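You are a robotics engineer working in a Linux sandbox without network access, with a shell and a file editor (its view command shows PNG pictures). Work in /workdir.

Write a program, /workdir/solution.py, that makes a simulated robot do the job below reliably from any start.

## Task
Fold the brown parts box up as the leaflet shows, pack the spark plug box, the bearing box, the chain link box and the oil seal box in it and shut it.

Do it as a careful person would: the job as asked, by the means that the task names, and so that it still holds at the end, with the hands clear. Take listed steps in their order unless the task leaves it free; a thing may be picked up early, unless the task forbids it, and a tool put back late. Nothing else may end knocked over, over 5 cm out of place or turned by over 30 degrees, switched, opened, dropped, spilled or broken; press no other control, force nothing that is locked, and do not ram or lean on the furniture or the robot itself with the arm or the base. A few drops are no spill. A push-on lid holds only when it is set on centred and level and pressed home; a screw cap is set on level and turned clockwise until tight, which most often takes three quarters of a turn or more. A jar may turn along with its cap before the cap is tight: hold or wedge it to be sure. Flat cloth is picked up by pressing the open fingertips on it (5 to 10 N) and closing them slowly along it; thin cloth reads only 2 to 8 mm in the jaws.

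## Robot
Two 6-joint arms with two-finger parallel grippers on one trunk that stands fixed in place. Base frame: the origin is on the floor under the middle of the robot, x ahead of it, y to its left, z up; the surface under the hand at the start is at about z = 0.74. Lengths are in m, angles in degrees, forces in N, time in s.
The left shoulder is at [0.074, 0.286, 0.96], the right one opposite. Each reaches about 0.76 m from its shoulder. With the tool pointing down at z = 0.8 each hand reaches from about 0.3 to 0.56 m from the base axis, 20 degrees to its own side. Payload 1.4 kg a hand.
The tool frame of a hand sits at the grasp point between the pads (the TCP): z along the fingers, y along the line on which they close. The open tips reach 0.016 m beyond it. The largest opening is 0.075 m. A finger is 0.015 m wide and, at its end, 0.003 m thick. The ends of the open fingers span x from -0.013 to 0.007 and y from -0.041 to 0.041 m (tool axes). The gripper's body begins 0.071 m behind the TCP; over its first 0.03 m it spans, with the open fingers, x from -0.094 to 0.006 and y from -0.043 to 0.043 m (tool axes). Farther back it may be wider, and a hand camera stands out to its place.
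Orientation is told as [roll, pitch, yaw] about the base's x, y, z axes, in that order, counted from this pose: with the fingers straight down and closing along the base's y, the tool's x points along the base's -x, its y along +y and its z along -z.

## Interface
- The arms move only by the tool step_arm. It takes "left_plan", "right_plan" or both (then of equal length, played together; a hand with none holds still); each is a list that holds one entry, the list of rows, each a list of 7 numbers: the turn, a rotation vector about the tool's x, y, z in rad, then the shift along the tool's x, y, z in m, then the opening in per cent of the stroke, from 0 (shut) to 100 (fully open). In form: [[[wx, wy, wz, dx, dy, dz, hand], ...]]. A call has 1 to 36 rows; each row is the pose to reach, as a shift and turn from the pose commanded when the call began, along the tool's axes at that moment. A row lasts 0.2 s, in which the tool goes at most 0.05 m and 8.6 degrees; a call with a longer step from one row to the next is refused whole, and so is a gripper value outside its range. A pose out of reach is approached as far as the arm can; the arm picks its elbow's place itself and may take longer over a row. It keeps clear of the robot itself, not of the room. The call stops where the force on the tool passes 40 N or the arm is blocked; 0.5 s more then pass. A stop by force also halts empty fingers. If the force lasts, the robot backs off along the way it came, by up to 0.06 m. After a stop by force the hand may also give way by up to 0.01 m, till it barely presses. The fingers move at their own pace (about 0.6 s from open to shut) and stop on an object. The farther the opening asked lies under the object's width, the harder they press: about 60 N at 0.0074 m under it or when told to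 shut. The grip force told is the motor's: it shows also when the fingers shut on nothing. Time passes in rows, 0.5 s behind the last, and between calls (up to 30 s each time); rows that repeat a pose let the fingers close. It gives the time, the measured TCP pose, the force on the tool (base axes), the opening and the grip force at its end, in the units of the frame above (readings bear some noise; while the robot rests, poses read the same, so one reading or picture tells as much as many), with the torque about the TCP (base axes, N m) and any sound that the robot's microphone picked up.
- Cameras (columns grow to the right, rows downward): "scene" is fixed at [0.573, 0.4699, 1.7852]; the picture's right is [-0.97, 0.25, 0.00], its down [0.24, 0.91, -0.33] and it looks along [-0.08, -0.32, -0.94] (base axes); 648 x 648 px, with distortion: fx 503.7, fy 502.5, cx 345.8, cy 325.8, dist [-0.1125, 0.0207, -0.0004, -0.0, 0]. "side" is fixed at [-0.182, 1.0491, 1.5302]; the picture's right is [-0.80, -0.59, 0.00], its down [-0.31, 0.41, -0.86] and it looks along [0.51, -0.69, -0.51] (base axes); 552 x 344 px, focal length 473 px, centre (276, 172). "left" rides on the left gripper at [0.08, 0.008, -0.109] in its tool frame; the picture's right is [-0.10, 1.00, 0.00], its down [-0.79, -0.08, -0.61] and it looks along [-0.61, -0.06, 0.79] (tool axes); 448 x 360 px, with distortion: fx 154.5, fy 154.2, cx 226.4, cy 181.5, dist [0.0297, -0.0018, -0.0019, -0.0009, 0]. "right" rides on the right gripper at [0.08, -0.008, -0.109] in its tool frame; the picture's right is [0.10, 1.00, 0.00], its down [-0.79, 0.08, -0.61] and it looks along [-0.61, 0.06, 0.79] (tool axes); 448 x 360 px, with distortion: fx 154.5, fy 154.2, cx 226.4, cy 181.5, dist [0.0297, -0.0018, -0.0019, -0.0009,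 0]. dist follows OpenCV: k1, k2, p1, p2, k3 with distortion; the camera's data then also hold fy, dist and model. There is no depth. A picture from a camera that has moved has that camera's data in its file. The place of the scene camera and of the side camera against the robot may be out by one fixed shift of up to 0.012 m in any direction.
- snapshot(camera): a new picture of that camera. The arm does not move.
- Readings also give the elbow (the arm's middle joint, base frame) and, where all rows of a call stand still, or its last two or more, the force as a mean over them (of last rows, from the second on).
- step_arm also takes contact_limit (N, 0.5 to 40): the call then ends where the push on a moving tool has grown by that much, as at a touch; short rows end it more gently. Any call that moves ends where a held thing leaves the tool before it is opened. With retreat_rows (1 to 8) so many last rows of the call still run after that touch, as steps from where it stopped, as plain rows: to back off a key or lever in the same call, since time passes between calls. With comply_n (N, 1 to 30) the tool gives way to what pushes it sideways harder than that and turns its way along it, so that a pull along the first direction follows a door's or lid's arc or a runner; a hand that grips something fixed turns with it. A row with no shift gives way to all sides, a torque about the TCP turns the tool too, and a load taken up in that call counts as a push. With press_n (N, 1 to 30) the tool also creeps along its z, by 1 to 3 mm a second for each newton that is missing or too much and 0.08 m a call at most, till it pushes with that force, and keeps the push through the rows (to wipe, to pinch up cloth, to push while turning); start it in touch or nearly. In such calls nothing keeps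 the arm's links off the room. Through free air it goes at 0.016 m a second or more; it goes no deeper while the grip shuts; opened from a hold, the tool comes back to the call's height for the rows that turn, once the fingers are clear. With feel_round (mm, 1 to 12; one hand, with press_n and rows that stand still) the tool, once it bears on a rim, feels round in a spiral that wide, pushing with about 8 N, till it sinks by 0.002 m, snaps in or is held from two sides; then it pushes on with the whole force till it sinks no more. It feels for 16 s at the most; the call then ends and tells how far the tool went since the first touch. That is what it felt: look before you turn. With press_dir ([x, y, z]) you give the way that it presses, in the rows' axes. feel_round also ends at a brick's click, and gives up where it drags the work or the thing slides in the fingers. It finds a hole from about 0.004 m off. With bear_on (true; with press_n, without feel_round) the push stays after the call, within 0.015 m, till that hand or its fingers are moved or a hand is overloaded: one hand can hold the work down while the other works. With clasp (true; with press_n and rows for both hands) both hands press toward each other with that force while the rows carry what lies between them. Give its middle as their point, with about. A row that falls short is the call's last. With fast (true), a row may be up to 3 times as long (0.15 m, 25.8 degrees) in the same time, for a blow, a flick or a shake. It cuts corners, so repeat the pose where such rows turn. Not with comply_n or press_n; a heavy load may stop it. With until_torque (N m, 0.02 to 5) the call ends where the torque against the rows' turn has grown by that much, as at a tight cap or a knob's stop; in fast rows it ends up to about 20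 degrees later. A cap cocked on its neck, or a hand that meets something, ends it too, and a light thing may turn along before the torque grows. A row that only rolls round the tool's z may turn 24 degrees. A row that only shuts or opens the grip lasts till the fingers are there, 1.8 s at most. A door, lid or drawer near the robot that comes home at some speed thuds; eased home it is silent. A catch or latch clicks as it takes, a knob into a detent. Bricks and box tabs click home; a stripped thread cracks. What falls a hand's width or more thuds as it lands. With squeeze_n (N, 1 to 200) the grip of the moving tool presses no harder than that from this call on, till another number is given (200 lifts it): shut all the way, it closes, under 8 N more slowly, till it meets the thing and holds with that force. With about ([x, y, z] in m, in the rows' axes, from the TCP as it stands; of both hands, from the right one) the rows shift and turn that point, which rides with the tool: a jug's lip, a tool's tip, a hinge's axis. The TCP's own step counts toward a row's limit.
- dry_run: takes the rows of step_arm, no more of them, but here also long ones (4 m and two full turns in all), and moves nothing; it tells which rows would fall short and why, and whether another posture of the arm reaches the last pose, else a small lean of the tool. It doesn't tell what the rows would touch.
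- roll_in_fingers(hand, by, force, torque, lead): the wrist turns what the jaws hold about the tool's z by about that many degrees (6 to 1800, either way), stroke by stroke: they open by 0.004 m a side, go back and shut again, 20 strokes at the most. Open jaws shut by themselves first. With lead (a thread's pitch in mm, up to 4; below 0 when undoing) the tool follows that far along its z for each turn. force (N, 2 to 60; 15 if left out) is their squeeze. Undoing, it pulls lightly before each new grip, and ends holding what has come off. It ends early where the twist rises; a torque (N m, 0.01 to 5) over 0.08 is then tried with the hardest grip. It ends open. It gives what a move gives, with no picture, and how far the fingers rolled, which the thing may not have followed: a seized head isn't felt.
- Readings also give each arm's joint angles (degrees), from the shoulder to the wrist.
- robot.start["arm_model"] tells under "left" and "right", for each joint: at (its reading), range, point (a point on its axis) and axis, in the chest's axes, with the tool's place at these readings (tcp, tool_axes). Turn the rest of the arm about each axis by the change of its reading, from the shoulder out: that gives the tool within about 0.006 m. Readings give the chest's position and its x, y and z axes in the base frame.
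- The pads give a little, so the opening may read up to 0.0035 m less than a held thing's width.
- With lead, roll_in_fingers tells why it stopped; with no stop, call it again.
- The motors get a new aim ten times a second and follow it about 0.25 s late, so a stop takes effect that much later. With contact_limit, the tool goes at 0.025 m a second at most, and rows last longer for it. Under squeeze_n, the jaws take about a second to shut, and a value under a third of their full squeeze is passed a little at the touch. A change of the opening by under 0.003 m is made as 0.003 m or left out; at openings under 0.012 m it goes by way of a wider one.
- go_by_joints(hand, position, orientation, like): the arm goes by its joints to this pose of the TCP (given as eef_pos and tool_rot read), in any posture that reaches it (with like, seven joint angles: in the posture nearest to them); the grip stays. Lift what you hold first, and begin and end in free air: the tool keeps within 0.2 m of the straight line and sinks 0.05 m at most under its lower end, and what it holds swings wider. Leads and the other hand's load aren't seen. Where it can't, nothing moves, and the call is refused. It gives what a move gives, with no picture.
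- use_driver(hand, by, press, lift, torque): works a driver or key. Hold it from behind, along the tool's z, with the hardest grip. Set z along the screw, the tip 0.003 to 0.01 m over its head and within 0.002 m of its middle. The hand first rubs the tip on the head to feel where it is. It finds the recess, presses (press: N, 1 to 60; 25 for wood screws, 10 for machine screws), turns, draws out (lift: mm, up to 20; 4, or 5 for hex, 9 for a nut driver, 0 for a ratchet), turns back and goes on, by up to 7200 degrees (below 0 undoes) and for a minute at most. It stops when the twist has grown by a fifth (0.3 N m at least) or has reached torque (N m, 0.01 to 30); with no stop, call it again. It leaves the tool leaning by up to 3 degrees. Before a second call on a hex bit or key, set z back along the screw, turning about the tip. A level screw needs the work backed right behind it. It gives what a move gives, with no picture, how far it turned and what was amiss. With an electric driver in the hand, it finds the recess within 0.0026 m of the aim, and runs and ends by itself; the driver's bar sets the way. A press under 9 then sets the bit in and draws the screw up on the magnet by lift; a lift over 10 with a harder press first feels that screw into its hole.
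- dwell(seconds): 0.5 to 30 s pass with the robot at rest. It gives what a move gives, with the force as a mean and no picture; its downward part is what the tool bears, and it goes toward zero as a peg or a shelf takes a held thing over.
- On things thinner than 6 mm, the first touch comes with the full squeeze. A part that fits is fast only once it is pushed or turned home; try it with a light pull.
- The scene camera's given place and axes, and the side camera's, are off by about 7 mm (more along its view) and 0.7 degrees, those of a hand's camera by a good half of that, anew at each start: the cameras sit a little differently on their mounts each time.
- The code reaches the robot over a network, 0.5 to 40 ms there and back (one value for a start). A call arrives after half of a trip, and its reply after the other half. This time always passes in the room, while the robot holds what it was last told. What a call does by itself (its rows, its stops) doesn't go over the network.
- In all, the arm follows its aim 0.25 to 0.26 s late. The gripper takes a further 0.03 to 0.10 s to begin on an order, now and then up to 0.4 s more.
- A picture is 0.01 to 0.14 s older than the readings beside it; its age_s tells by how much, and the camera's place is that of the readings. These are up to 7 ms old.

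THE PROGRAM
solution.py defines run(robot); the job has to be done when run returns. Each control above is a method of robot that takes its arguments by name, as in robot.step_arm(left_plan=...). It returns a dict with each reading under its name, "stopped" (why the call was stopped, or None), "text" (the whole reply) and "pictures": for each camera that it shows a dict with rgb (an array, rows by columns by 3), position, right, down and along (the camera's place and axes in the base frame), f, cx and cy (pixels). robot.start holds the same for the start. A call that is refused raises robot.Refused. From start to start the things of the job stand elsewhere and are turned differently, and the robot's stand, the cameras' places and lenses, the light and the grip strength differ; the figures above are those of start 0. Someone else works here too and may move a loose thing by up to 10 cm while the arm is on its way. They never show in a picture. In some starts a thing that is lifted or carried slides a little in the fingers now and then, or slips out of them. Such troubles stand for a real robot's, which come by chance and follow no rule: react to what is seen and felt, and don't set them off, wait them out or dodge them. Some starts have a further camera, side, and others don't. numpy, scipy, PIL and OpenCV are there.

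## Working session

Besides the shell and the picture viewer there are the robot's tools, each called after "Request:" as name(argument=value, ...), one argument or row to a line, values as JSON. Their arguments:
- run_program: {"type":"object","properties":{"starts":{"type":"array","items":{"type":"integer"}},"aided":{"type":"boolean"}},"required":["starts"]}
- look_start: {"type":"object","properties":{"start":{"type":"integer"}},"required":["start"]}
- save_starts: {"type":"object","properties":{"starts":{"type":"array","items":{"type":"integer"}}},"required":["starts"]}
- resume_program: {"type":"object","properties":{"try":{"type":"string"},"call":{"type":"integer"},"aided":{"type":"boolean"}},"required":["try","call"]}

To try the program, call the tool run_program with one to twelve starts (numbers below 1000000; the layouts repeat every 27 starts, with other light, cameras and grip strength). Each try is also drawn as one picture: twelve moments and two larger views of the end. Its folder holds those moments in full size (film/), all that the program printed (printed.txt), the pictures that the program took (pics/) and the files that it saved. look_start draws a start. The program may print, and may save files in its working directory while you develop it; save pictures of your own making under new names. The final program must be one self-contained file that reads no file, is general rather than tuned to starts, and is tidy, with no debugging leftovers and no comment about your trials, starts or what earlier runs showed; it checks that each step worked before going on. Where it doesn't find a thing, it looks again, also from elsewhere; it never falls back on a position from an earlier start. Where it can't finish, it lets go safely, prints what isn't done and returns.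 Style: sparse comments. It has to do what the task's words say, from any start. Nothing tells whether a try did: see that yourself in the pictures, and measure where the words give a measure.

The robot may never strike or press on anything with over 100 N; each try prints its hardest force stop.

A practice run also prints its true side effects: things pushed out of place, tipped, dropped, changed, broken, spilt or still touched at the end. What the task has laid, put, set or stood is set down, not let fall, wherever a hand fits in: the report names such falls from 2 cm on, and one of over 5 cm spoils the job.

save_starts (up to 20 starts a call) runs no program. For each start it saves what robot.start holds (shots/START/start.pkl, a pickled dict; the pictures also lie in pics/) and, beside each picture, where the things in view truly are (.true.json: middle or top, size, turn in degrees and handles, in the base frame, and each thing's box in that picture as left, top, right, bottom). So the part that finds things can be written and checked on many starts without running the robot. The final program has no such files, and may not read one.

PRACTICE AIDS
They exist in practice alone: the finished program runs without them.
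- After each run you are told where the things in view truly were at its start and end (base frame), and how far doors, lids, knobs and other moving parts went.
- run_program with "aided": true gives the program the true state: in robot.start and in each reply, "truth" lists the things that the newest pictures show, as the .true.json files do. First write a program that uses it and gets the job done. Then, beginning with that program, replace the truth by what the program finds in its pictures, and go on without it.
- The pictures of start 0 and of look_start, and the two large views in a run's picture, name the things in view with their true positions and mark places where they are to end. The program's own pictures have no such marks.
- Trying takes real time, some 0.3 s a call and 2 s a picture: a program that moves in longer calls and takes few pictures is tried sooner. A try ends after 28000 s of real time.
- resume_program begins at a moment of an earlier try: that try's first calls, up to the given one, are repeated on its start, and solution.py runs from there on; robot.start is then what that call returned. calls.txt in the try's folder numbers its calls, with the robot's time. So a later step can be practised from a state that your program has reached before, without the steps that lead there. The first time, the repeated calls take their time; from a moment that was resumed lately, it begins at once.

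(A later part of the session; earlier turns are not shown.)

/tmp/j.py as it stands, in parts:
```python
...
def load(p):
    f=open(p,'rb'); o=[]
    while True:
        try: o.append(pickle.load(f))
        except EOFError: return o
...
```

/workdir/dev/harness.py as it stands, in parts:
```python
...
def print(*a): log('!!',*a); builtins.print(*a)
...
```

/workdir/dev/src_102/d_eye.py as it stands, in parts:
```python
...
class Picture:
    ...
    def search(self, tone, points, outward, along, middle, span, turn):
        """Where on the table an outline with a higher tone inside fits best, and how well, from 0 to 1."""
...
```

```bash
cd /workdir && sed -n '/LOCK THE FRONT/,/PRESS THE FRONT/p' runs/103_start144/log.txt | cut -c1-170; echo; sed -n '/LOCK THE FRONT/,/PRESS THE FRONT/p' runs/103_start140/log.txt | cut -c1-170; sed -n 218,262p runs/102_start144/calls.txt | awk '{printf "%s:%s ", $1,$2}'
```

```text
211 t=310 cpu=62 LOCK THE FRONT WALL
      212 r goal[ 379.5 -257.5  210. ] tip[ 378.2 -256.8  210.5] F[ 0. -0. -2.] w0.0 dq[-0.  -0.1 -0.1  0.  -0.4  0.5] aim[-0.1 -0.3 -0.1  0.6 -0.6 -0.6]
      213 l goal[-96.5  -2.8  80.6] tip[-95.4  -2.7  81.5] F[-4. -6.  0.] w31.9 dq[ 0.1  0.1 -0.4  0.3 -0.1 -0.2] aim[ 0.1  0.3 -0.1  0.6  0.6 -0.6]
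 215 stay box(455,55,-84) err(-3,0,0.3) Ls=87/82 Lfe=90/90 Lbe=-40/-40 Rs=85/82 Rfe=93/92 Rbe=-36 m 53 29 [1 0 1]
      216 l goal[-97.2  -2.8  15.6] tip[-96.7  -3.9  16.3] F[-0. -0.  2.] w31.9 dq[ 0.1 -0.2  0.2  0.  -0.1 -0.2] aim[ 0.1  0.3  0.1 -0.6 -0.6  0.1]
      217 l goal[-96.5  -2.8  15.6] tip[-96.   -3.3  15.8] F[-5. -8.  1.] w2.3 dq[ 0.   0.1 -0.2  0.3 -0.   0.3] aim[ 0.1  0.3 -0.1  0.6  0.6  0.6]
      218 l goal[-96.5 -50.8  67.4] tip[-99.2 -49.9  66.7] F[-1. -2. 10.] w2.3 dq[-0.3  0.2  0.1 -0.3  0.3 -0.2] aim[ 0.1  0.4  0.3 -0.1  0.1 -0.6]
      220 l goal[-96.5  -2.8  15.6] tip[-95.    2.1  19.2] F[-2. -5.  9.] w2.3 dq[ 0.  -0.8  0.3 -0.9  0.4  0.1] aim[-0.1  0.3 -0.1  0.5 -0.5 -0.6]
      221 l goal[-96.5  -2.8  85.6] tip[-95.8  -1.9  84. ] F[ 1.  0. -4.] w30.0 dq[ 0.   0.2  0.  -0.4 -0.  -0.3] aim[-0.1 -0.3 -0.1  0.6 -0.6 -0.6]
 223 tip_over box(457,51,-84) err(-3,1,0.3) front=2/22 Ls=87/88 Lfe=90/89 Lbe=-40/-40 Rs=85/82 Rfe=93/91 Rbe=-37 m 57 31 [-1 -1  0]
      224 l goal[-96.5  -2.8  80.6] tip[-96.5  -4.3  80.5] F[ -5. -10.  -0.] w33.1 dq[ 0.1 -0.1  0.3  0.   0.1  0.4] aim[ 0.1  0.3 -0.1 -0.3 -0.1  0.6]
 226 stay box(457,51,-84) err(-3,0,0.4) front=2/22 Ls=88/88 Lfe=90/89 Lbe=-40/-40 Rs=85/82 Rfe=93/91 Rbe=-38 m 56 29 [2 0 0]
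      227 l goal[-97.   -2.8  15.6] tip[-97.3  -5.5  17.1] F[ 0. -1.  2.] w33.1 dq[ 0.2 -0.3  0.3  0.4  0.2 -0.1] aim[ 0.1  0.3  0.1 -0.6 -0.6 -0.1]
      228 l goal[-96.5  -2.8  15.6] tip[-97.6  -4.   15.6] F[2. 8. 2.] w2.3 dq[-0.1 -0.1  0.2  0.2  0.1  0.3] aim[ 0.1  0.3 -0.1  0.6  0.6  0.6]
      229 l goal[-96.5 -50.8  67.4] tip[-99.6 -50.8  67. ] F[-1. -2. 10.] w2.3 dq[-0.1 -0.1 -0.1  0.7  0.5 -0.2] aim[ 0.1  0.4  0.3 -0.1  0.1 -0.6]
      231 l goal[-96.5  -2.8  15.6] tip[-95.3   3.7  18.8] F[-1. -5.  9.] w2.3 dq[-0.1 -0.7  0.3 -1.2  0.4  0. ] aim[-0.1  0.3 -0.1  0.5 -0.5 -0.6]
      232 l goal[-96.5  -2.8  85.6] tip[-96.1  -1.9  83.5] F[-0. -1. -3.] w30.0 dq[ 0.   0.2  0.1 -0.5 -0.  -0.4] aim[ 0.1 -0.3 -0.1  0.6 -0.6 -0.6]
 234 tip_over box(462,47,-84) err(-3,0,0.4) front=5/24 Ls=89/88 Lfe=89/89 Lbe=-40/-40 Rs=86/82 Rfe=93/91 Rbe=-38 m 56 31 [ 0 -1  0]
      235 l goal[-96.5  -2.8  80.6] tip[-98.1  -4.7  79.6] F[-3. -5. -0.] w33.1 dq[-0.1 -0.1  0.5  0.   0.   0.3] aim[ 0.1  0.3 -0.1  0.6 -0.   0.6]
 237 stay box(462,47,-84) err(-3,0,0.4) front=5/24 Ls=89/88 Lfe=89/89 Lbe=-40/-40 Rs=86/82 Rfe=92/91 Rbe=-38 m 57 30 [ 2 -1  0]
      238 l goal[-96.6  -2.8  15.6] tip[-96.9  -3.1  15.7] F[-0. -1.  3.] w33.1 dq[-0.1 -0.   0.1 -0.  -0.2  0.1] aim[ 0.1  0.3  0.1 -0.6 -0.6 -0. ]
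      239 l goal[-96.5  -2.8  15.6] tip[-96.9  -2.2  16.3] F[-3. -6.  1.] w2.3 dq[-0.  -0.1  0.  -0.   0.2  0.2] aim[ 0.1  0.3 -0.1  0.6  0.6  0.6]
      240 l goal[-96.5 -50.8  67.4] tip[-100.3  -50.4   67.2] F[-1. -2.  9.] w2.3 dq[-0.2 -0.1 -0.   0.6  0.6 -0.2] aim[ 0.1  0.4  0.3 -0.1  0.1 -0.6]
      242 l goal[-96.5  -2.8  15.6] tip[-94.9   3.9  18.9] F[-3. -4.  9.] w2.3 dq[ 0.1 -0.8  0.3 -1.3  0.7  0.1] aim[-0.1  0.3 -0.1  0.5 -0.5 -0.6]
      243 l goal[-96.5  -2.8  85.6] tip[-95.5   0.5  84.1] F[ 1.  1. -2.] w30.0 dq[-0.   0.4 -0.6 -0.4  0.1 -0.2] aim[-0.1 -0.3 -0.1  0.6 -0.6 -0.6]
 245 tip_over box(466,43,-84) err(-3,1,0.4) front=17/24 Ls=90/88 Lfe=89/89 Lbe=-40/-40 Rs=86/82 Rfe=92/91 Rbe=-38 m 56 32 [-1 -1  0]
      246 l goal[-119.9    0.    91. ] tip[-121.7   -0.5   90.1] F[ 2.  7. -0.] w0.0 dq[-0.1  0.2 -0.2  0.4  0.3 -0.3] aim[-0.1 -0.3  0.1 -0.6 -0.6 -0.6]
      247 r goal[119.9  -0.   91. ] tip[120.4  -1.4  90.2] F[ 1. -9.  1.] w0.0 dq[ 0.1 -0.4  0.8 -0.4  0.3  0. ] aim[ 0.1  0.3 -0.1 -0.6 -0.6  0.6]
 250 stay box(466,42,-83) err(-2,0,0.6) front=17/24 Ls=89/88 Lfe=90/89 Lbe=-40/-40 Rs=86/82 Rfe=92/91 Rbe=-38/-37 m 71 36 21 [-1 -1  1] [1 2 0]
      251 l goal[-116.9   -0.    92.9] tip[-118.5    2.7   93.8] F[ 0. -1. -2.] w0.0 dq[-0.4  0.  -0.2 -0.2 -0.3 -0.6] aim[-0.1 -0.3 -0.1  0.6 -0.6 -0.6] r goal[116.9  -0
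      252 l goal[ -51.8 -191.3   76.5] tip[ -52.8 -191.    76.5] F[ 5.  3. -2.] w0.0 dq[-0.1 -0.2  0.3 -0.1 -0.  -0.2] aim[ 0.1 -0.3  0.1 -0.6  0.6 -0.6]
      253 r goal[66.3 18.6 67.4] tip[67.5 16.1 68.5] F[ 2. -8.  1.] w0.0 dq[-0.1 -1.   1.7 -0.6 -0.1  0.3] aim[ 0.1  0.3 -0.1 -0.1  0.6 -0.6]
 255 stay box(468,41,-83) err(-1,0,0.7) front=17/24 Ls=89/88 Lfe=90/89 Lbe=-40 Rs=88/86 Rfe=92/91 Rbe=-38/-37 m 50 24 [0 0 0]
      256 r goal[39. 22.  3.] tip[41.2 18.1  0.5] F[ 2. -1. 22.] w0.0 dq[-0.1 -0.3  1.1 -0.   0.1  0.6] aim[ 0.1  1.7  0.9 -0.5  3.4 -0.4]
      257 r goal[39. 22.  3.] tip[41.4 16.6 -1.1] F[ 4. -0. 25.] w0.0 dq[-0.1 -0.6  2.3 -0.7 -0.   0.7] aim[ 0.1  2.1  1.3 -0.5  4.5 -0.8]
 259 hold box(468,42,-83) err(-2,1,0.7) front=17/24 Ls=89/88 Lfe=90/89 Lbe=-40 Rs=89/86 Rfe=91/91 Rbe=-38/-37 m 48 20 [0 0 0]
      260 l goal[-50.  -75.9  96.6] tip[-50.4 -73.9  98.2] F[-2. -6. -0.] w0.0 dq[-0.  -0.3  0.2 -0.4  0.4  0. ] aim[-0.2  0.2 -0.3 -0.1  0.4 -1.1]
      261 l goal[-55.  -69.   78.8] tip[-55.3 -74.8  77.7] F[-2. -8.  4.] w59.7 dq[ 0.  -0.2  0.5  0.4 -1.1 -0.2] aim[-0.1  0.4 -0.1 -0.8 -0.2 -0.8]
      262 l goal[-55.  -50.7  52.9] tip[-55.2 -52.7  52.3] F[-3. -6.  5.] w59.7 dq[-0.2 -0.1  0.3  0.  -0.8 -0.3] aim[-0.2  0.5 -0.1 -1.1  0.2 -1. ]
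      263 l goal[-55.  -51.2  41.5] tip[-53.6 -52.   41. ] F[-2. -3.  5.] w56.6 dq[ 0.1  0.2 -0.1  0.1 -0.4 -0.5] aim[-0.   0.5  0.2 -0.8 -0.2 -0.6]
      264 l goal[-55.  -56.6  21.7] tip[-53.3 -53.4  19.5] F[-4. -2.  5.] w46.0 dq[-0.1  0.   0.8 -2.  -0.1 -0.4] aim[ 0.1  0.6  0.4 -0.2 -0.7  0.9]
      265 l goal[-55.  -64.4  11.3] tip[-52.8 -61.2   9. ] F[-1.  2.  6.] w30.4 dq[-0.2  0.1  0.8 -2.2 -0.2  0.2] aim[ 0.2  0.6  0.5  0.2 -0.8  1.2]
      266 l goal[-55.  -71.9   8.6] tip[-52.9 -66.4   9.6] F[1. 4. 5.] w18.2 dq[ 0.  -0.  -0.  -1.1  0.6 -0.1] aim[ 0.2  0.   0.5  0.4 -0.8  1.4]
      267 l goal[-55.  -68.5  10. ] tip[-54.6 -68.3   9.8] F[-0. -1.  0.] w8.7 dq[-0.1  0.2 -0.4  0.3 -0.3  0.4] aim[-0.1  0.3 -0.1  0.6  0.4 -0.4]
   # 268 ['heard: click, click'] [array([-12.,   3.,   4.]), array([ 0., -2., 24.])]
      268 l goal[-55.  -68.5  10. ] tip[-57.6 -65.7   9.9] F[ -5. -12.   4.] w9.1 dq[ 0.  -0.   0.   0.2  0.9 -2.1] aim[-0.1  0.3 -0.1  0.6 -0.6 -0.6]
   rock -8
      269 l goal[-55. -68.  95.] tip[-55.4 -64.8  96.1] F[-0.  0. -3.] w30.0 dq[-0.2 -0.4  0.4 -0.9  0.3  0. ] aim[-0.1 -0.3 -0.1  0.6  0.6  0.5]
      270 r goal[72.2 17.8 81.2] tip[72.6 19.9 80.8] F[-3.  8. -1.] w0.0 dq[-0.1 -0.1  0.3 -0.6  0.  -0.1] aim[-0.1 -0.3 -0.1  0.6 -0.6 -0.6]
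270 t=406 cpu=70 PRESS THE FRONT WALL HOME

174 t=320 cpu=76 LOCK THE FRONT WALL
      175 r goal[ 512.2 -205.9  210. ] tip[ 510.4 -205.2  210.7] F[0. 4. 1.] w0.0 dq[ 0.4 -0.3  0.  -0.2  0.2  1.7] aim[-0.1 -0.3  0.1  0.6 -0.6 -0.6]
      176 l goal[-96.5  -2.8  80.6] tip[-97.9  -4.   81.7] F[-0. -8.  0.] w32.0 dq[-0.2 -0.3  0.3  0.1  0.  -0.2] aim[ 0.1  0.3 -0.1  0.6  0.6 -0.6]
 178 stay box(449,161,-90) err(2,4,-0.4) Ls=83/82 Lfe=89/89 Lbe=-40/-40 Rs=84/82 Rfe=95/92 Rbe=-38 m 57 28 [ 0 -1  1]
      179 l goal[-98.2  -2.8  15.5] tip[-97.6  -1.9  16.9] F[-0. -0.  2.] w32.0 dq[-0.1  0.1 -0.4  0.4 -0.3  0.2] aim[ 0.1  0.3  0.1 -0.6 -0.6  0.6]
      180 l goal[-96.5  -2.8  15.6] tip[-94.7  -2.1  16.7] F[-1. -5.  2.] w2.2 dq[ 0.   0.1 -0.4  0.3 -0.5 -0. ] aim[ 0.1  0.3 -0.1  0.6  0.6  0.6]
      181 l goal[-96.6 -51.   67.1] tip[-97.3 -51.7  66. ] F[-1. -2.  9.] w2.2 dq[-0.1  0.1  0.   0.2  0.1  0.4] aim[ 0.1  0.4  0.3 -0.   0.5 -0.4]
      183 l goal[-96.5  -2.8  15.6] tip[-96.    4.4  20. ] F[-1. -5. 10.] w2.3 dq[-0.1 -0.6 -0.3 -0.7 -0.1 -0. ] aim[-0.1  0.3 -0.1  0.5 -0.6 -0.6]
      184 l goal[-96.5  -2.8  85.6] tip[-95.5  -0.2  85.3] F[-1.  1. -2.] w30.1 dq[ 0.1  0.3 -0.6 -0.   0.  -0.2] aim[ 0.1 -0.3 -0.1  0.6 -0.3 -0.6]
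 186 tip_over box(454,158,-91) err(2,5,-0.6) front=18/22 Ls=83/88 Lfe=89/88 Lbe=-40/-40 Rs=84/82 Rfe=95/90 Rbe=-38 m 53 21 [-2 -2  0]
      187 l goal[-119.9    0.    91. ] tip[-121.4    1.    89.7] F[-1.  6. -2.] w0.0 dq[-0.   0.3 -0.4  0.1  0.5  0.3] aim[-0.1 -0.3  0.1 -0.6 -0.6 -0.6]
      188 r goal[119.9  -0.   91. ] tip[120.4  -1.2  91.5] F[ 5. -8. -0.] w0.0 dq[ 0.1 -0.  -0.2  0.5  0.1 -0.6] aim[ 0.1  0.3 -0.1 -0.6 -0.6  0.6]
 191 stay box(453,157,-90) err(3,4,-0.4) front=18/22 Ls=85/88 Lfe=89/88 Lbe=-40/-40 Rs=84/82 Rfe=94/90 Rbe=-38/-37 m 48 32 26 [-1 -1 -1] [1 2 1]
      192 l goal[-116.9   -0.    92.9] tip[-116.2    0.7   91.3] F[-0.  5. -2.] w0.0 dq[-0.   0.3 -0.1 -0.2 -0.3 -0.1] aim[-0.1 -0.3 -0.1  0.6 -0.5 -0.6] r goal[116.9  -0
      193 l goal[ -51.7 -190.5   78.9] tip[ -50.7 -189.1   80.1] F[1. 4. 1.] w0.0 dq[-0.   0.2 -0.4  0.2 -0.1 -0.1] aim[ 0.1 -0.3  0.1 -0.6  0.6 -0.6]
      194 r goal[66.3 18.6 67.4] tip[68.3 15.9 64.5] F[-5.  6. -1.] w0.0 dq[-0.   0.9 -1.2  1.5  0.   0.3] aim[ 0.1  0.3 -0.1  0.6  0.6 -0.6]
 196 stay box(453,154,-91) err(3,4,-0.5) front=19/22 Ls=87/88 Lfe=89/88 Lbe=-40 Rs=89/86 Rfe=93/90 Rbe=-38/-37 m 62 23 [ 0 -2 -1]
      197 r goal[39. 22.  3.] tip[40.2 21.2  1.5] F[ 1.  2. 21.] w0.0 dq[-0.1  0.4 -0.5  0.5 -0.4 -0.1] aim[ 0.1  1.8  0.9  0.5  3.2 -0.5]
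      198 r goal[39. 22.  3.] tip[41.9 19.3 -2.3] F[ 2.  2. 26.] w0.0 dq[-0.2  0.7 -0.3  0.6 -0.7 -0.1] aim[ 0.1  2.4  1.3  0.9  4.3 -0.9]
 200 hold box(454,155,-91) err(3,4,-0.2) front=20/22 Ls=87/88 Lfe=89/88 Lbe=-40 Rs=89/86 Rfe=91/90 Rbe=-38/-37 m 58 16 [ 0 -1 -1]
      201 l goal[-50.  -75.9  96.6] tip[-49.9 -75.8  96.2] F[ 1. -6.  1.] w0.0 dq[ 0.  -0.1  0.3 -0.4  0.   0.1] aim[-0.1  0.2 -0.3 -0.3 -0.2 -1.1]
      202 l goal[-55.  -69.   78.8] tip[-52.4 -76.5  78.1] F[-0. -7.  5.] w59.8 dq[ 0.1 -0.   0.1  1.3 -1.1  0.1] aim[-0.1  0.4 -0.1 -0.9 -0.4 -0.8]
      203 l goal[-55.  -50.7  52.9] tip[-53.4 -52.9  52.2] F[ 0. -6.  4.] w59.8 dq[-0.2  0.3 -0.3  0.7 -1.1 -0.2] aim[-0.1  0.4 -0.2 -1.2 -0.3 -1. ]
      204 l goal[-55.  -51.2  41.5] tip[-52.5 -51.4  41.2] F[-1. -1.  6.] w56.8 dq[-0.   0.1 -0.1  0.  -0.9 -0.3] aim[-0.   0.5  0.2 -0.9 -0.4 -0.7]
      205 l goal[-55.  -56.6  21.7] tip[-50.8 -52.3  21.7] F[-1.  0.  5.] w46.8 dq[ 0.2  0.1  0.  -1.2 -0.5 -0.5] aim[ 0.1  0.6  0.4 -0.2 -0.6  0.4]
      206 l goal[-55.  -64.4  11.3] tip[-51.2 -59.7  10. ] F[-1.  1.  6.] w30.7 dq[ 0.1  0.4 -0.1 -1.4 -0.5 -0. ] aim[ 0.1  0.6  0.5  0.4 -0.8  1.2]
      207 l goal[-55.  -71.9   8.6] tip[-51.2 -66.1   9.7] F[-2.  0.  2.] w18.5 dq[ 0.1 -0.2  0.3 -1.8 -0.5  0.1] aim[ 0.1  0.   0.6  0.7 -0.8  1.4]
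      208 l goal[-55.  -68.5  10. ] tip[-52.6 -67.3  10.4] F[-0.  0.  1.] w9.4 dq[ 0.1  0.2 -0.4  0.1 -0.4  0.6] aim[-0.1  0.3 -0.1  0.6 -0.3  0.2]
      209 l goal[-55.  -68.5  10. ] tip[-56.7 -65.9  10.1] F[ -1. -11.   1.] w9.2 dq[-0.2  0.  -0.1  0.1  0.2 -2.2] aim[-0.1  0.3 -0.1  0.6 -0.6 -0.6]
   # 210 ['heard: click, click'] [array([-13.,   4.,  10.]), array([ 0., -4., 25.])]
      210 l goal[-55.  -68.5  10. ] tip[-58.  -65.5  12.5] F[ -4. -13.  10.] w11.0 dq[-0.2 -0.4 -0.1  0.6  0.7 -3.2] aim[-0.1  0.3 -0.1  0.6 -0.6 -0.6]
   rock -13
      211 l goal[-55. -68.  95.] tip[-53.7 -64.5  94.7] F[-0.  0. -3.] w30.1 dq[ 0.2  0.1  0.  -1.   0.3  0.4] aim[ 0.  -0.3 -0.1  0.6  0.6  0.5]
      212 r goal[77.4 11.  78.6] tip[76.9 10.9 77.2] F[-8.  9. -1.] w0.0 dq[ 0.   0.2 -0.  -0.1 -0.1  0.1] aim[-0.1 -0.3  0.1  0.6 -0.6 -0.6]
212 t=386 cpu=83 PRESS THE FRONT WALL HOME
218:331.3 219:331.3 220:331.4 221:333.7 222:336.6 223:336.6 224:336.7 225:336.8 226:340.6 227:344.3 228:346.4 229:346.5 230:346.6 231:349.0 232:350.1 233:350.1 234:350.3 235:353.9 236:355.5 237:357.3 238:358.2 239:359.3 240:360.3 241:361.7 242:363.1 243:364.6 244:366.0 245:367.3 246:369.1 247:370.6 248:372.3 249:373.9 250:375.2 251:378.2 252:380.4 253:381.2 254:383.1 255:383.8 256:385.5 257:386.3 258:389.4 259:392.2 260:392.9 261:393.7 262:393.7 
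```

```bash
cd /workdir && python - <<'E'
import json,glob,re
for d in ('102_start144','103_start144'):
    for f in sorted(glob.glob(f'runs/{d}/pics/*_left.json')):
        n=int(re.search(r'(\d+)_left',f)[1]); j=json.load(open(f))
        if 225<n<450: print(d,n,j['position'])
E
grep -h "tip_over.*front=" runs/09[4-9]_*/log.txt | grep -o "front=[-0-9/]*" | sort | uniq -c | tr '\n' ' '; grep -n "back=-\|/-[0-9]* lid\|back=[-0-9]*/-[1-9]" runs/103_start140/log.txt | cut -c1-200
```

```text
102_start144 238 [0.385, 0.136, 0.9492]
102_start144 246 [0.3849, 0.1368, 0.9536]
102_start144 250 [0.375, 0.2082, 0.9253]
102_start144 256 [0.2719, 0.1821, 0.9436]
102_start144 260 [0.2719, 0.1821, 0.9436]
102_start144 292 [0.4469, 0.1822, 1.0001]
102_start144 301 [0.3687, 0.2133, 0.9252]
102_start144 307 [0.2624, 0.1865, 0.9327]
102_start144 311 [0.2624, 0.1865, 0.9327]
102_start144 342 [0.4355, 0.1882, 1.0009]
102_start144 349 [0.3765, 0.1437, 0.9469]
102_start144 357 [0.3778, 0.1481, 0.9525]
102_start144 361 [0.3653, 0.2182, 0.9259]
102_start144 367 [0.2641, 0.1847, 0.9387]
102_start144 371 [0.2641, 0.1847, 0.9387]
102_start144 402 [0.4383, 0.1943, 0.999]
102_start144 410 [0.3574, 0.2229, 0.9258]
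102_start144 416 [0.2473, 0.1885, 0.9214]
102_start144 420 [0.2473, 0.1885, 0.9214]
102_start144 436 [0.3273, 0.0827, 0.9668]
102_start144 441 [0.3633, 0.1502, 0.9307]
102_start144 447 [0.2833, 0.1469, 0.9342]
103_start144 242 [0.3691, 0.149, 0.9486]
103_start144 250 [0.3682, 0.1491, 0.9519]
103_start144 253 [0.3705, 0.1439, 0.9472]
103_start144 261 [0.3705, 0.1441, 0.9517]
103_start144 264 [0.3746, 0.1405, 0.9468]
103_start144 272 [0.3763, 0.1402, 0.952]
103_start144 276 [0.358, 0.2122, 0.9263]
103_start144 282 [0.2422, 0.1715, 0.9132]
103_start144 286 [0.2423, 0.1714, 0.9132]
103_start144 302 [0.3304, 0.0718, 0.9671]
103_start144 307 [0.3645, 0.1397, 0.9308]
103_start144 313 [0.2863, 0.1437, 0.935]
103_start144 317 [0.3931, 0.2935, 0.9181]
103_start144 321 [0.3931, 0.2935, 0.9181]
103_start144 332 [0.3917, 0.1303, 0.9467]
103_start144 355 [0.2495, 0.1419, 0.8661]
103_start144 363 [0.2503, 0.1423, 0.8701]
103_start144 367 [0.489, 0.2776, 0.8637]
103_start144 371 [0.489, 0.2775, 0.8637]
103_start144 374 [0.358, 0.244, 0.9327]
103_start144 378 [0.4814, 0.2873, 0.8555]
103_start144 435 [0.2869, 0.144, 0.9373]
103_start144 441 [0.2485, 0.0733, 0.9425]
      1 front=19/23       2 front=20/22       1 front=20/23       1 front=21/20       1 front=22/22       1 front=23/22       1 front=24/21       1 front=24/22       1 front=25/21       1 front=25/22       1 front=25/23       2 front=25/24       1 front=26/22       1 front=28/23       1 front=28/25       1 front=29/24 
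```

```bash
cd /workdir && sed -n '/PRESS THE FRONT/,$p' runs/103_start140/log.txt | grep -v "^      " | cut -c1-170 | head -90
```

```text
212 t=386 cpu=83 PRESS THE FRONT WALL HOME
 216 stay box(454,160,-91) err(2,3,-0.1) Lbe=-39/-40 Rbe=-38/-37 m 51 46 [ 1 -2  0]
218 t=398 cpu=84 FOLD THE LEFT BACK EAR
   place [360. 148. -79.] 6.3s
 221 stay box(454,161,-91) err(2,3,-0.0) Lbe=-39/-40 Rbe=-38 m 54 32 [ 1 -1  0]
 227 shift box(361,146,-80) err(1,4,-0.6) Lbe=-39/-40 Rbe=-39 m 55 33 [-4 -2  0]
 231 stay box(361,145,-79) err(3,3,-0.2) Lbe=-39/-40 Rbe=-39/-37 m 78 42 [0 1 1]
 235 hold box(361,145,-79) err(3,3,-0.2) Lbe=-39/-40 Rbe=-39/-37 m 73 32 [0 0 2]
 246 fold_ear box(361,146,-79) err(2,3,-0.3) Lbe=90/91 Rbe=-38 m 59 35 [ 0 -1 -1]
246 t=446 cpu=100 FOLD THE RIGHT BACK EAR
 250 stay box(360,147,-80) err(1,3,-0.5) Lbe=90/91 Rbe=-38/-37 m 61 38 [ 2 -1  3]
 254 hold box(360,146,-79) err(1,3,-0.5) Lbe=90/91 Rbe=-38/-37 m 58 33 [ 2 -1  3]
   lean off 254 right 12
   lean off 255 right 10
   lean off 261 right 14
 265 fold_ear box(361,146,-80) err(2,3,-0.5) Lbe=89/91 Rbe=93/94 m 56 31 [ 0  1 -1]
265 t=476 cpu=108 RAISE THE BACK WALL
   place [388. 152. -67.] 2.9s
 269 stay box(360,146,-79) err(2,3,-0.4) Lbe=89/91 Rbe=93/94 m 50 33 [ 3 -3  0]
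 275 shift box(388,151,-67) err(3,3,-0.1) Lbe=89/91 Rbe=94/94 m 46 36 [-3 -1  0]
 278 stay box(387,152,-67) err(3,3,-0.1) Lbe=89/91 Rbe=94/94 m 53 36 [ 2 -2  1]
 286 tip_over box(389,151,-68) err(3,4,-0.7) back=17/18 Lbe=89/90 Rbe=93/93 m 43 18 [ 1  2 -2]
 290 stay box(389,150,-67) err(4,3,-0.2) back=18 Lbe=89/90 Rbe=93/93 m 67 6 [ 0 -1  0]
 294 hold box(389,151,-67) err(4,3,-0.4) back=18/18 Lbe=89 Rbe=93/93 m 62 7 [ 0 -1  1]
 297 raise_back box(391,150,-69) err(4,2,-0.9) back=89/90 lid=9 Lbe=90/90 Lw=0/4 Rbe=93/93 m 58 31 [-1  1  2]
 301 raise_back box(392,150,-69) err(4,3,-0.9) back=37 Lbe=89/90 Rbe=93/93 m 69 9 [ 0 -1  0]
301 t=539 cpu=121 PACK THE BEARING BOX
   place [308. 128. -82.] 1.2s
 305 stay box(391,152,-69) err(3,3,-1.0) back=37/38 Lbe=89/90 Rbe=92/93 m 40 26 [ 2 -1  1]
 311 shift box(311,127,-82) err(0,4,-0.9) back=35/36 Lbe=89/90 Rbe=92/93 m 34 24 [-5  1  0]
 321 stay box(311,128,-82) err(-1,4,-0.8) back=35/36 Lbe=88/90 Rbe=92/93 m 23 26 [-1  1 -2]
   item bearing box [-62.  22.   3.] -90 true [-53.  24.   4.] 88
325 t=581 cpu=125 PACK THE SPARK PLUG BOX
 334 stay box(311,128,-82) err(-1,5,-0.6) back=34/35 Lbe=88/90 Rbe=92/93 m 24 28 [ 3  1 -2]
   item spark plug box [-38. -32.   3.] -89 true [-33. -33.   4.] -89
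338 t=607 cpu=127 PACK THE CHAIN LINK BOX
 347 stay box(310,128,-82) err(-0,3,0.2) back=34/35 Lbe=88/90 Rbe=92/93 m 27 15 [ 2  4 -3]
   item chain link box [10. 42.  3.] -88 true [12. 41.  4.] -89
351 t=632 cpu=128 PACK THE OIL SEAL BOX
 360 stay box(310,128,-82) err(-1,3,0.3) back=33/35 Lbe=87/90 Rbe=92/93 m 26 25 [1 1 1]
   item oil seal box [ 42. -22.   3.] -89 true [ 52. -20.   4.] -90
364 t=656 cpu=130 FOLD THE LEFT WING
   place [300. 108. -70.] 2.8s
 368 stay box(309,128,-82) err(-0,3,0.0) back=33/35 Lbe=87/90 Rbe=92/93 m 33 20 [ 2 -1  0]
 374 shift box(300,107,-71) err(1,3,0.2) back=33/35 Lbe=87/90 Rbe=92/93 m 29 22 [-1  1  0]
 378 stay box(300,106,-71) err(2,2,0.3) back=33/35 Lbe=87/90 Rbe=92/93 m 70 9 [ 2  1 -2]
 389 crease box(300,104,-70) err(2,2,-0.3) back=4/5 Lbe=87/90 Lw=98/95 Rbe=92/93 m 66 24 [ 1 -4 -1]
389 t=701 cpu=141 FOLD THE RIGHT WING
 393 stay box(300,104,-70) err(2,2,0.1) back=4/5 Lbe=87/90 Lw=97/95 Rbe=92/93 m 41 15 [ 2 -3 -1]
 402 stay box(302,101,-70) err(4,1,0.6) back=14/14 Lbe=87/90 Lw=96/95 Rbe=92/93 m 37 7 [ 1  0 -1]
 413 crease box(304,101,-71) err(2,2,-0.3) Lbe=87/90 Lw=96/95 Rbe=91/93 Rw=28/47 m 52 14 [1 0 0]
413 t=740 cpu=149 FOLD THE RIGHT WING
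 417 stay box(304,100,-71) err(3,2,0.0) Lbe=87/90 Lw=96/95 Rbe=91/93 Rw=28/47 m 55 9 [ 0  1 -1]
 426 stay box(299,94,-71) err(4,-0,1.7) back=10/2 Lbe=87/90 Lw=96/95 Rbe=91/93 Rw=27/47 m 28 -12 [-1 -1  1]
 437 crease box(303,95,-74) err(3,2,-0.6) back=3/2 Lbe=87/90 Lw=96/95 Rbe=91/93 Rw=104/96 m 56 29 [ 1 -2 -2]
437 t=775 cpu=153 FOLD THE FLAP
   place [300. 112. -69.] 1.9s
 441 stay box(304,97,-74) err(1,3,-1.2) back=3/2 Lbe=87/90 Lw=96 Rbe=92/93 Rw=103 m 42 29 [ 1 -4 -2]
 447 shift box(300,110,-70) err(2,3,-0.8) Lbe=87/90 Lw=95 Rbe=92/93 Rw=102 m 59 36 [-5  0  0]
 451 stay box(300,108,-70) err(4,2,-0.7) Lbe=88/90 Lw=95/95 Rbe=92/93 Rw=100/96 m 87 18 [-1  3  0]
   lean off 451 right 12
   lean off 452 right 11
   lean off 453 right 11
 460 stay box(298,112,-71) err(2,2,-0.4) back=6/5 Lbe=88/90 Lw=95/95 Rbe=92/93 Rw=100/96 m 70 8 [-1  2  0]
 473 crease box(301,115,-73) err(3,3,-0.1) flap=62/67 Lbe=88/90 Lw=94/95 Rbe=92/93 Rw=100/96 m 80 14 [ 0  0 -1]
473 t=834 cpu=164 SHUT THE LID
   place [340. 136. -74.] 1.8s
 477 stay box(300,116,-73) err(1,3,-0.4) flap=62 Lbe=88/90 Lw=95 Rbe=93/93 Rw=100 m 61 39 [1 0 0]
 483 shift box(341,135,-74) err(2,4,-0.3) flap=62 Lbe=88/90 Lw=95 Rbe=93/93 Rw=100 m 64 46 [-3 -1  1]
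 487 stay box(340,134,-74) err(3,4,-0.3) flap=62/67 Lbe=88/90 Lw=94/95 Rbe=93/93 Rw=99/96 m 95 25 [-1  2  0]
   lean off 487 right 22
   lean off 488 right 21
   lean off 489 right 21
   lean off 492 right 11
 496 stay box(338,126,-72) err(2,9,0.6) back=10 flap=62/67 Lbe=88/90 Lw=94/95 Rbe=93/93 Rw=99 m 42 37 [7 0 4]
 503 check_wings box(336,125,-75) err(0,3,-0.5) back=90 lid=61/61 flap=64/67 Lbe=88 Lw=94/95 Rbe=93 Rw=100/96 m 12 8 10 [-1 -1  0] [3 1 5]
 508 check_wings box(336,122,-76) err(2,3,0.3) back=90/90 lid=59/58 flap=64/67 Lbe=88/90 Lw=94/95 Rbe=92 Rw=100/96 m 15 6 13 [ 2 -1  0] [ 0 -1  0]
 517 tuck box(334,121,-76) err(2,2,-0.7) back=90/90 lid=78/79 flap=105/97 Lbe=88/90 Lw=94/95 Rbe=92 Rw=99 m 16 -8 -24 [ 0 -1  2] [0 0 0]
 525 inspect box(334,121,-76) err(4,3,-1.2) back=89/88 lid=94/95 flap=86/85 Lbe=88/90 Lw=94/95 Rbe=92 Rw=100 m 42
 531 inspect box(333,122,-76) err(2,3,-0.8) back=87/88 lid=96/95 flap=53/85 Lbe=88/90 Lw=94/95 Rbe=93/90 Rw=100/95 m 38 -4 20 [-1 -1  1] [0 0 0]
END 534 t=995 undone []
```

```bash
cd /workdir && python dev/re_look.py 103_start144 223; cp /tmp/m.png /tmp/m1.png; python dev/re_look.py 099_start118 114
```

```text
{('side', -1): 87, ('front ear', -1): 90, ('back ear', -1): -40, ('side', 1): 85, ('front ear', 1): 93, ('back ear', 1): -37} [56.9 30.9]
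front
[ 0  5 10 15 20 25 30 35 40 45 50 55 60 65 70 75 80 85 90 95]
[[57 56 53 52 52 52 52 58 58 54 50 50 50 51 50 50 50 50 44 43]
 [31 31 31 31 31 32 29 28 28 27 26 25 26 24 23 23 23 23 15 11]]
{('side', -1): 86, ('front ear', -1): -38, ('back ear', -1): -37, ('side', 1): 2} [43.8 -6.7 -3.6]
('side', 1)
[  0   5  10  15  20  25  30  35  40  45  50  55  60  65  70  75  80  85  90  95 100 105 110 115]
[[ 44  44  44  44  44  41  41  42  41  39  34  32  30  26  26  24  24  24  24  24  28  29  21  17]
 [-13 -10 -15 -15 -15 -24 -22 -21 -21 -21 -21 -21 -21 -21 -21 -22 -21 -21 -20 -21 -21 -21 -21 -21]
 [ -3  -4  -3  -2  -1  -6  -6   7  -3  -3  -2  -2  -2  -1  -5  -6  -5  -6  -6  -6  -6  -7  -7  -7]]
```

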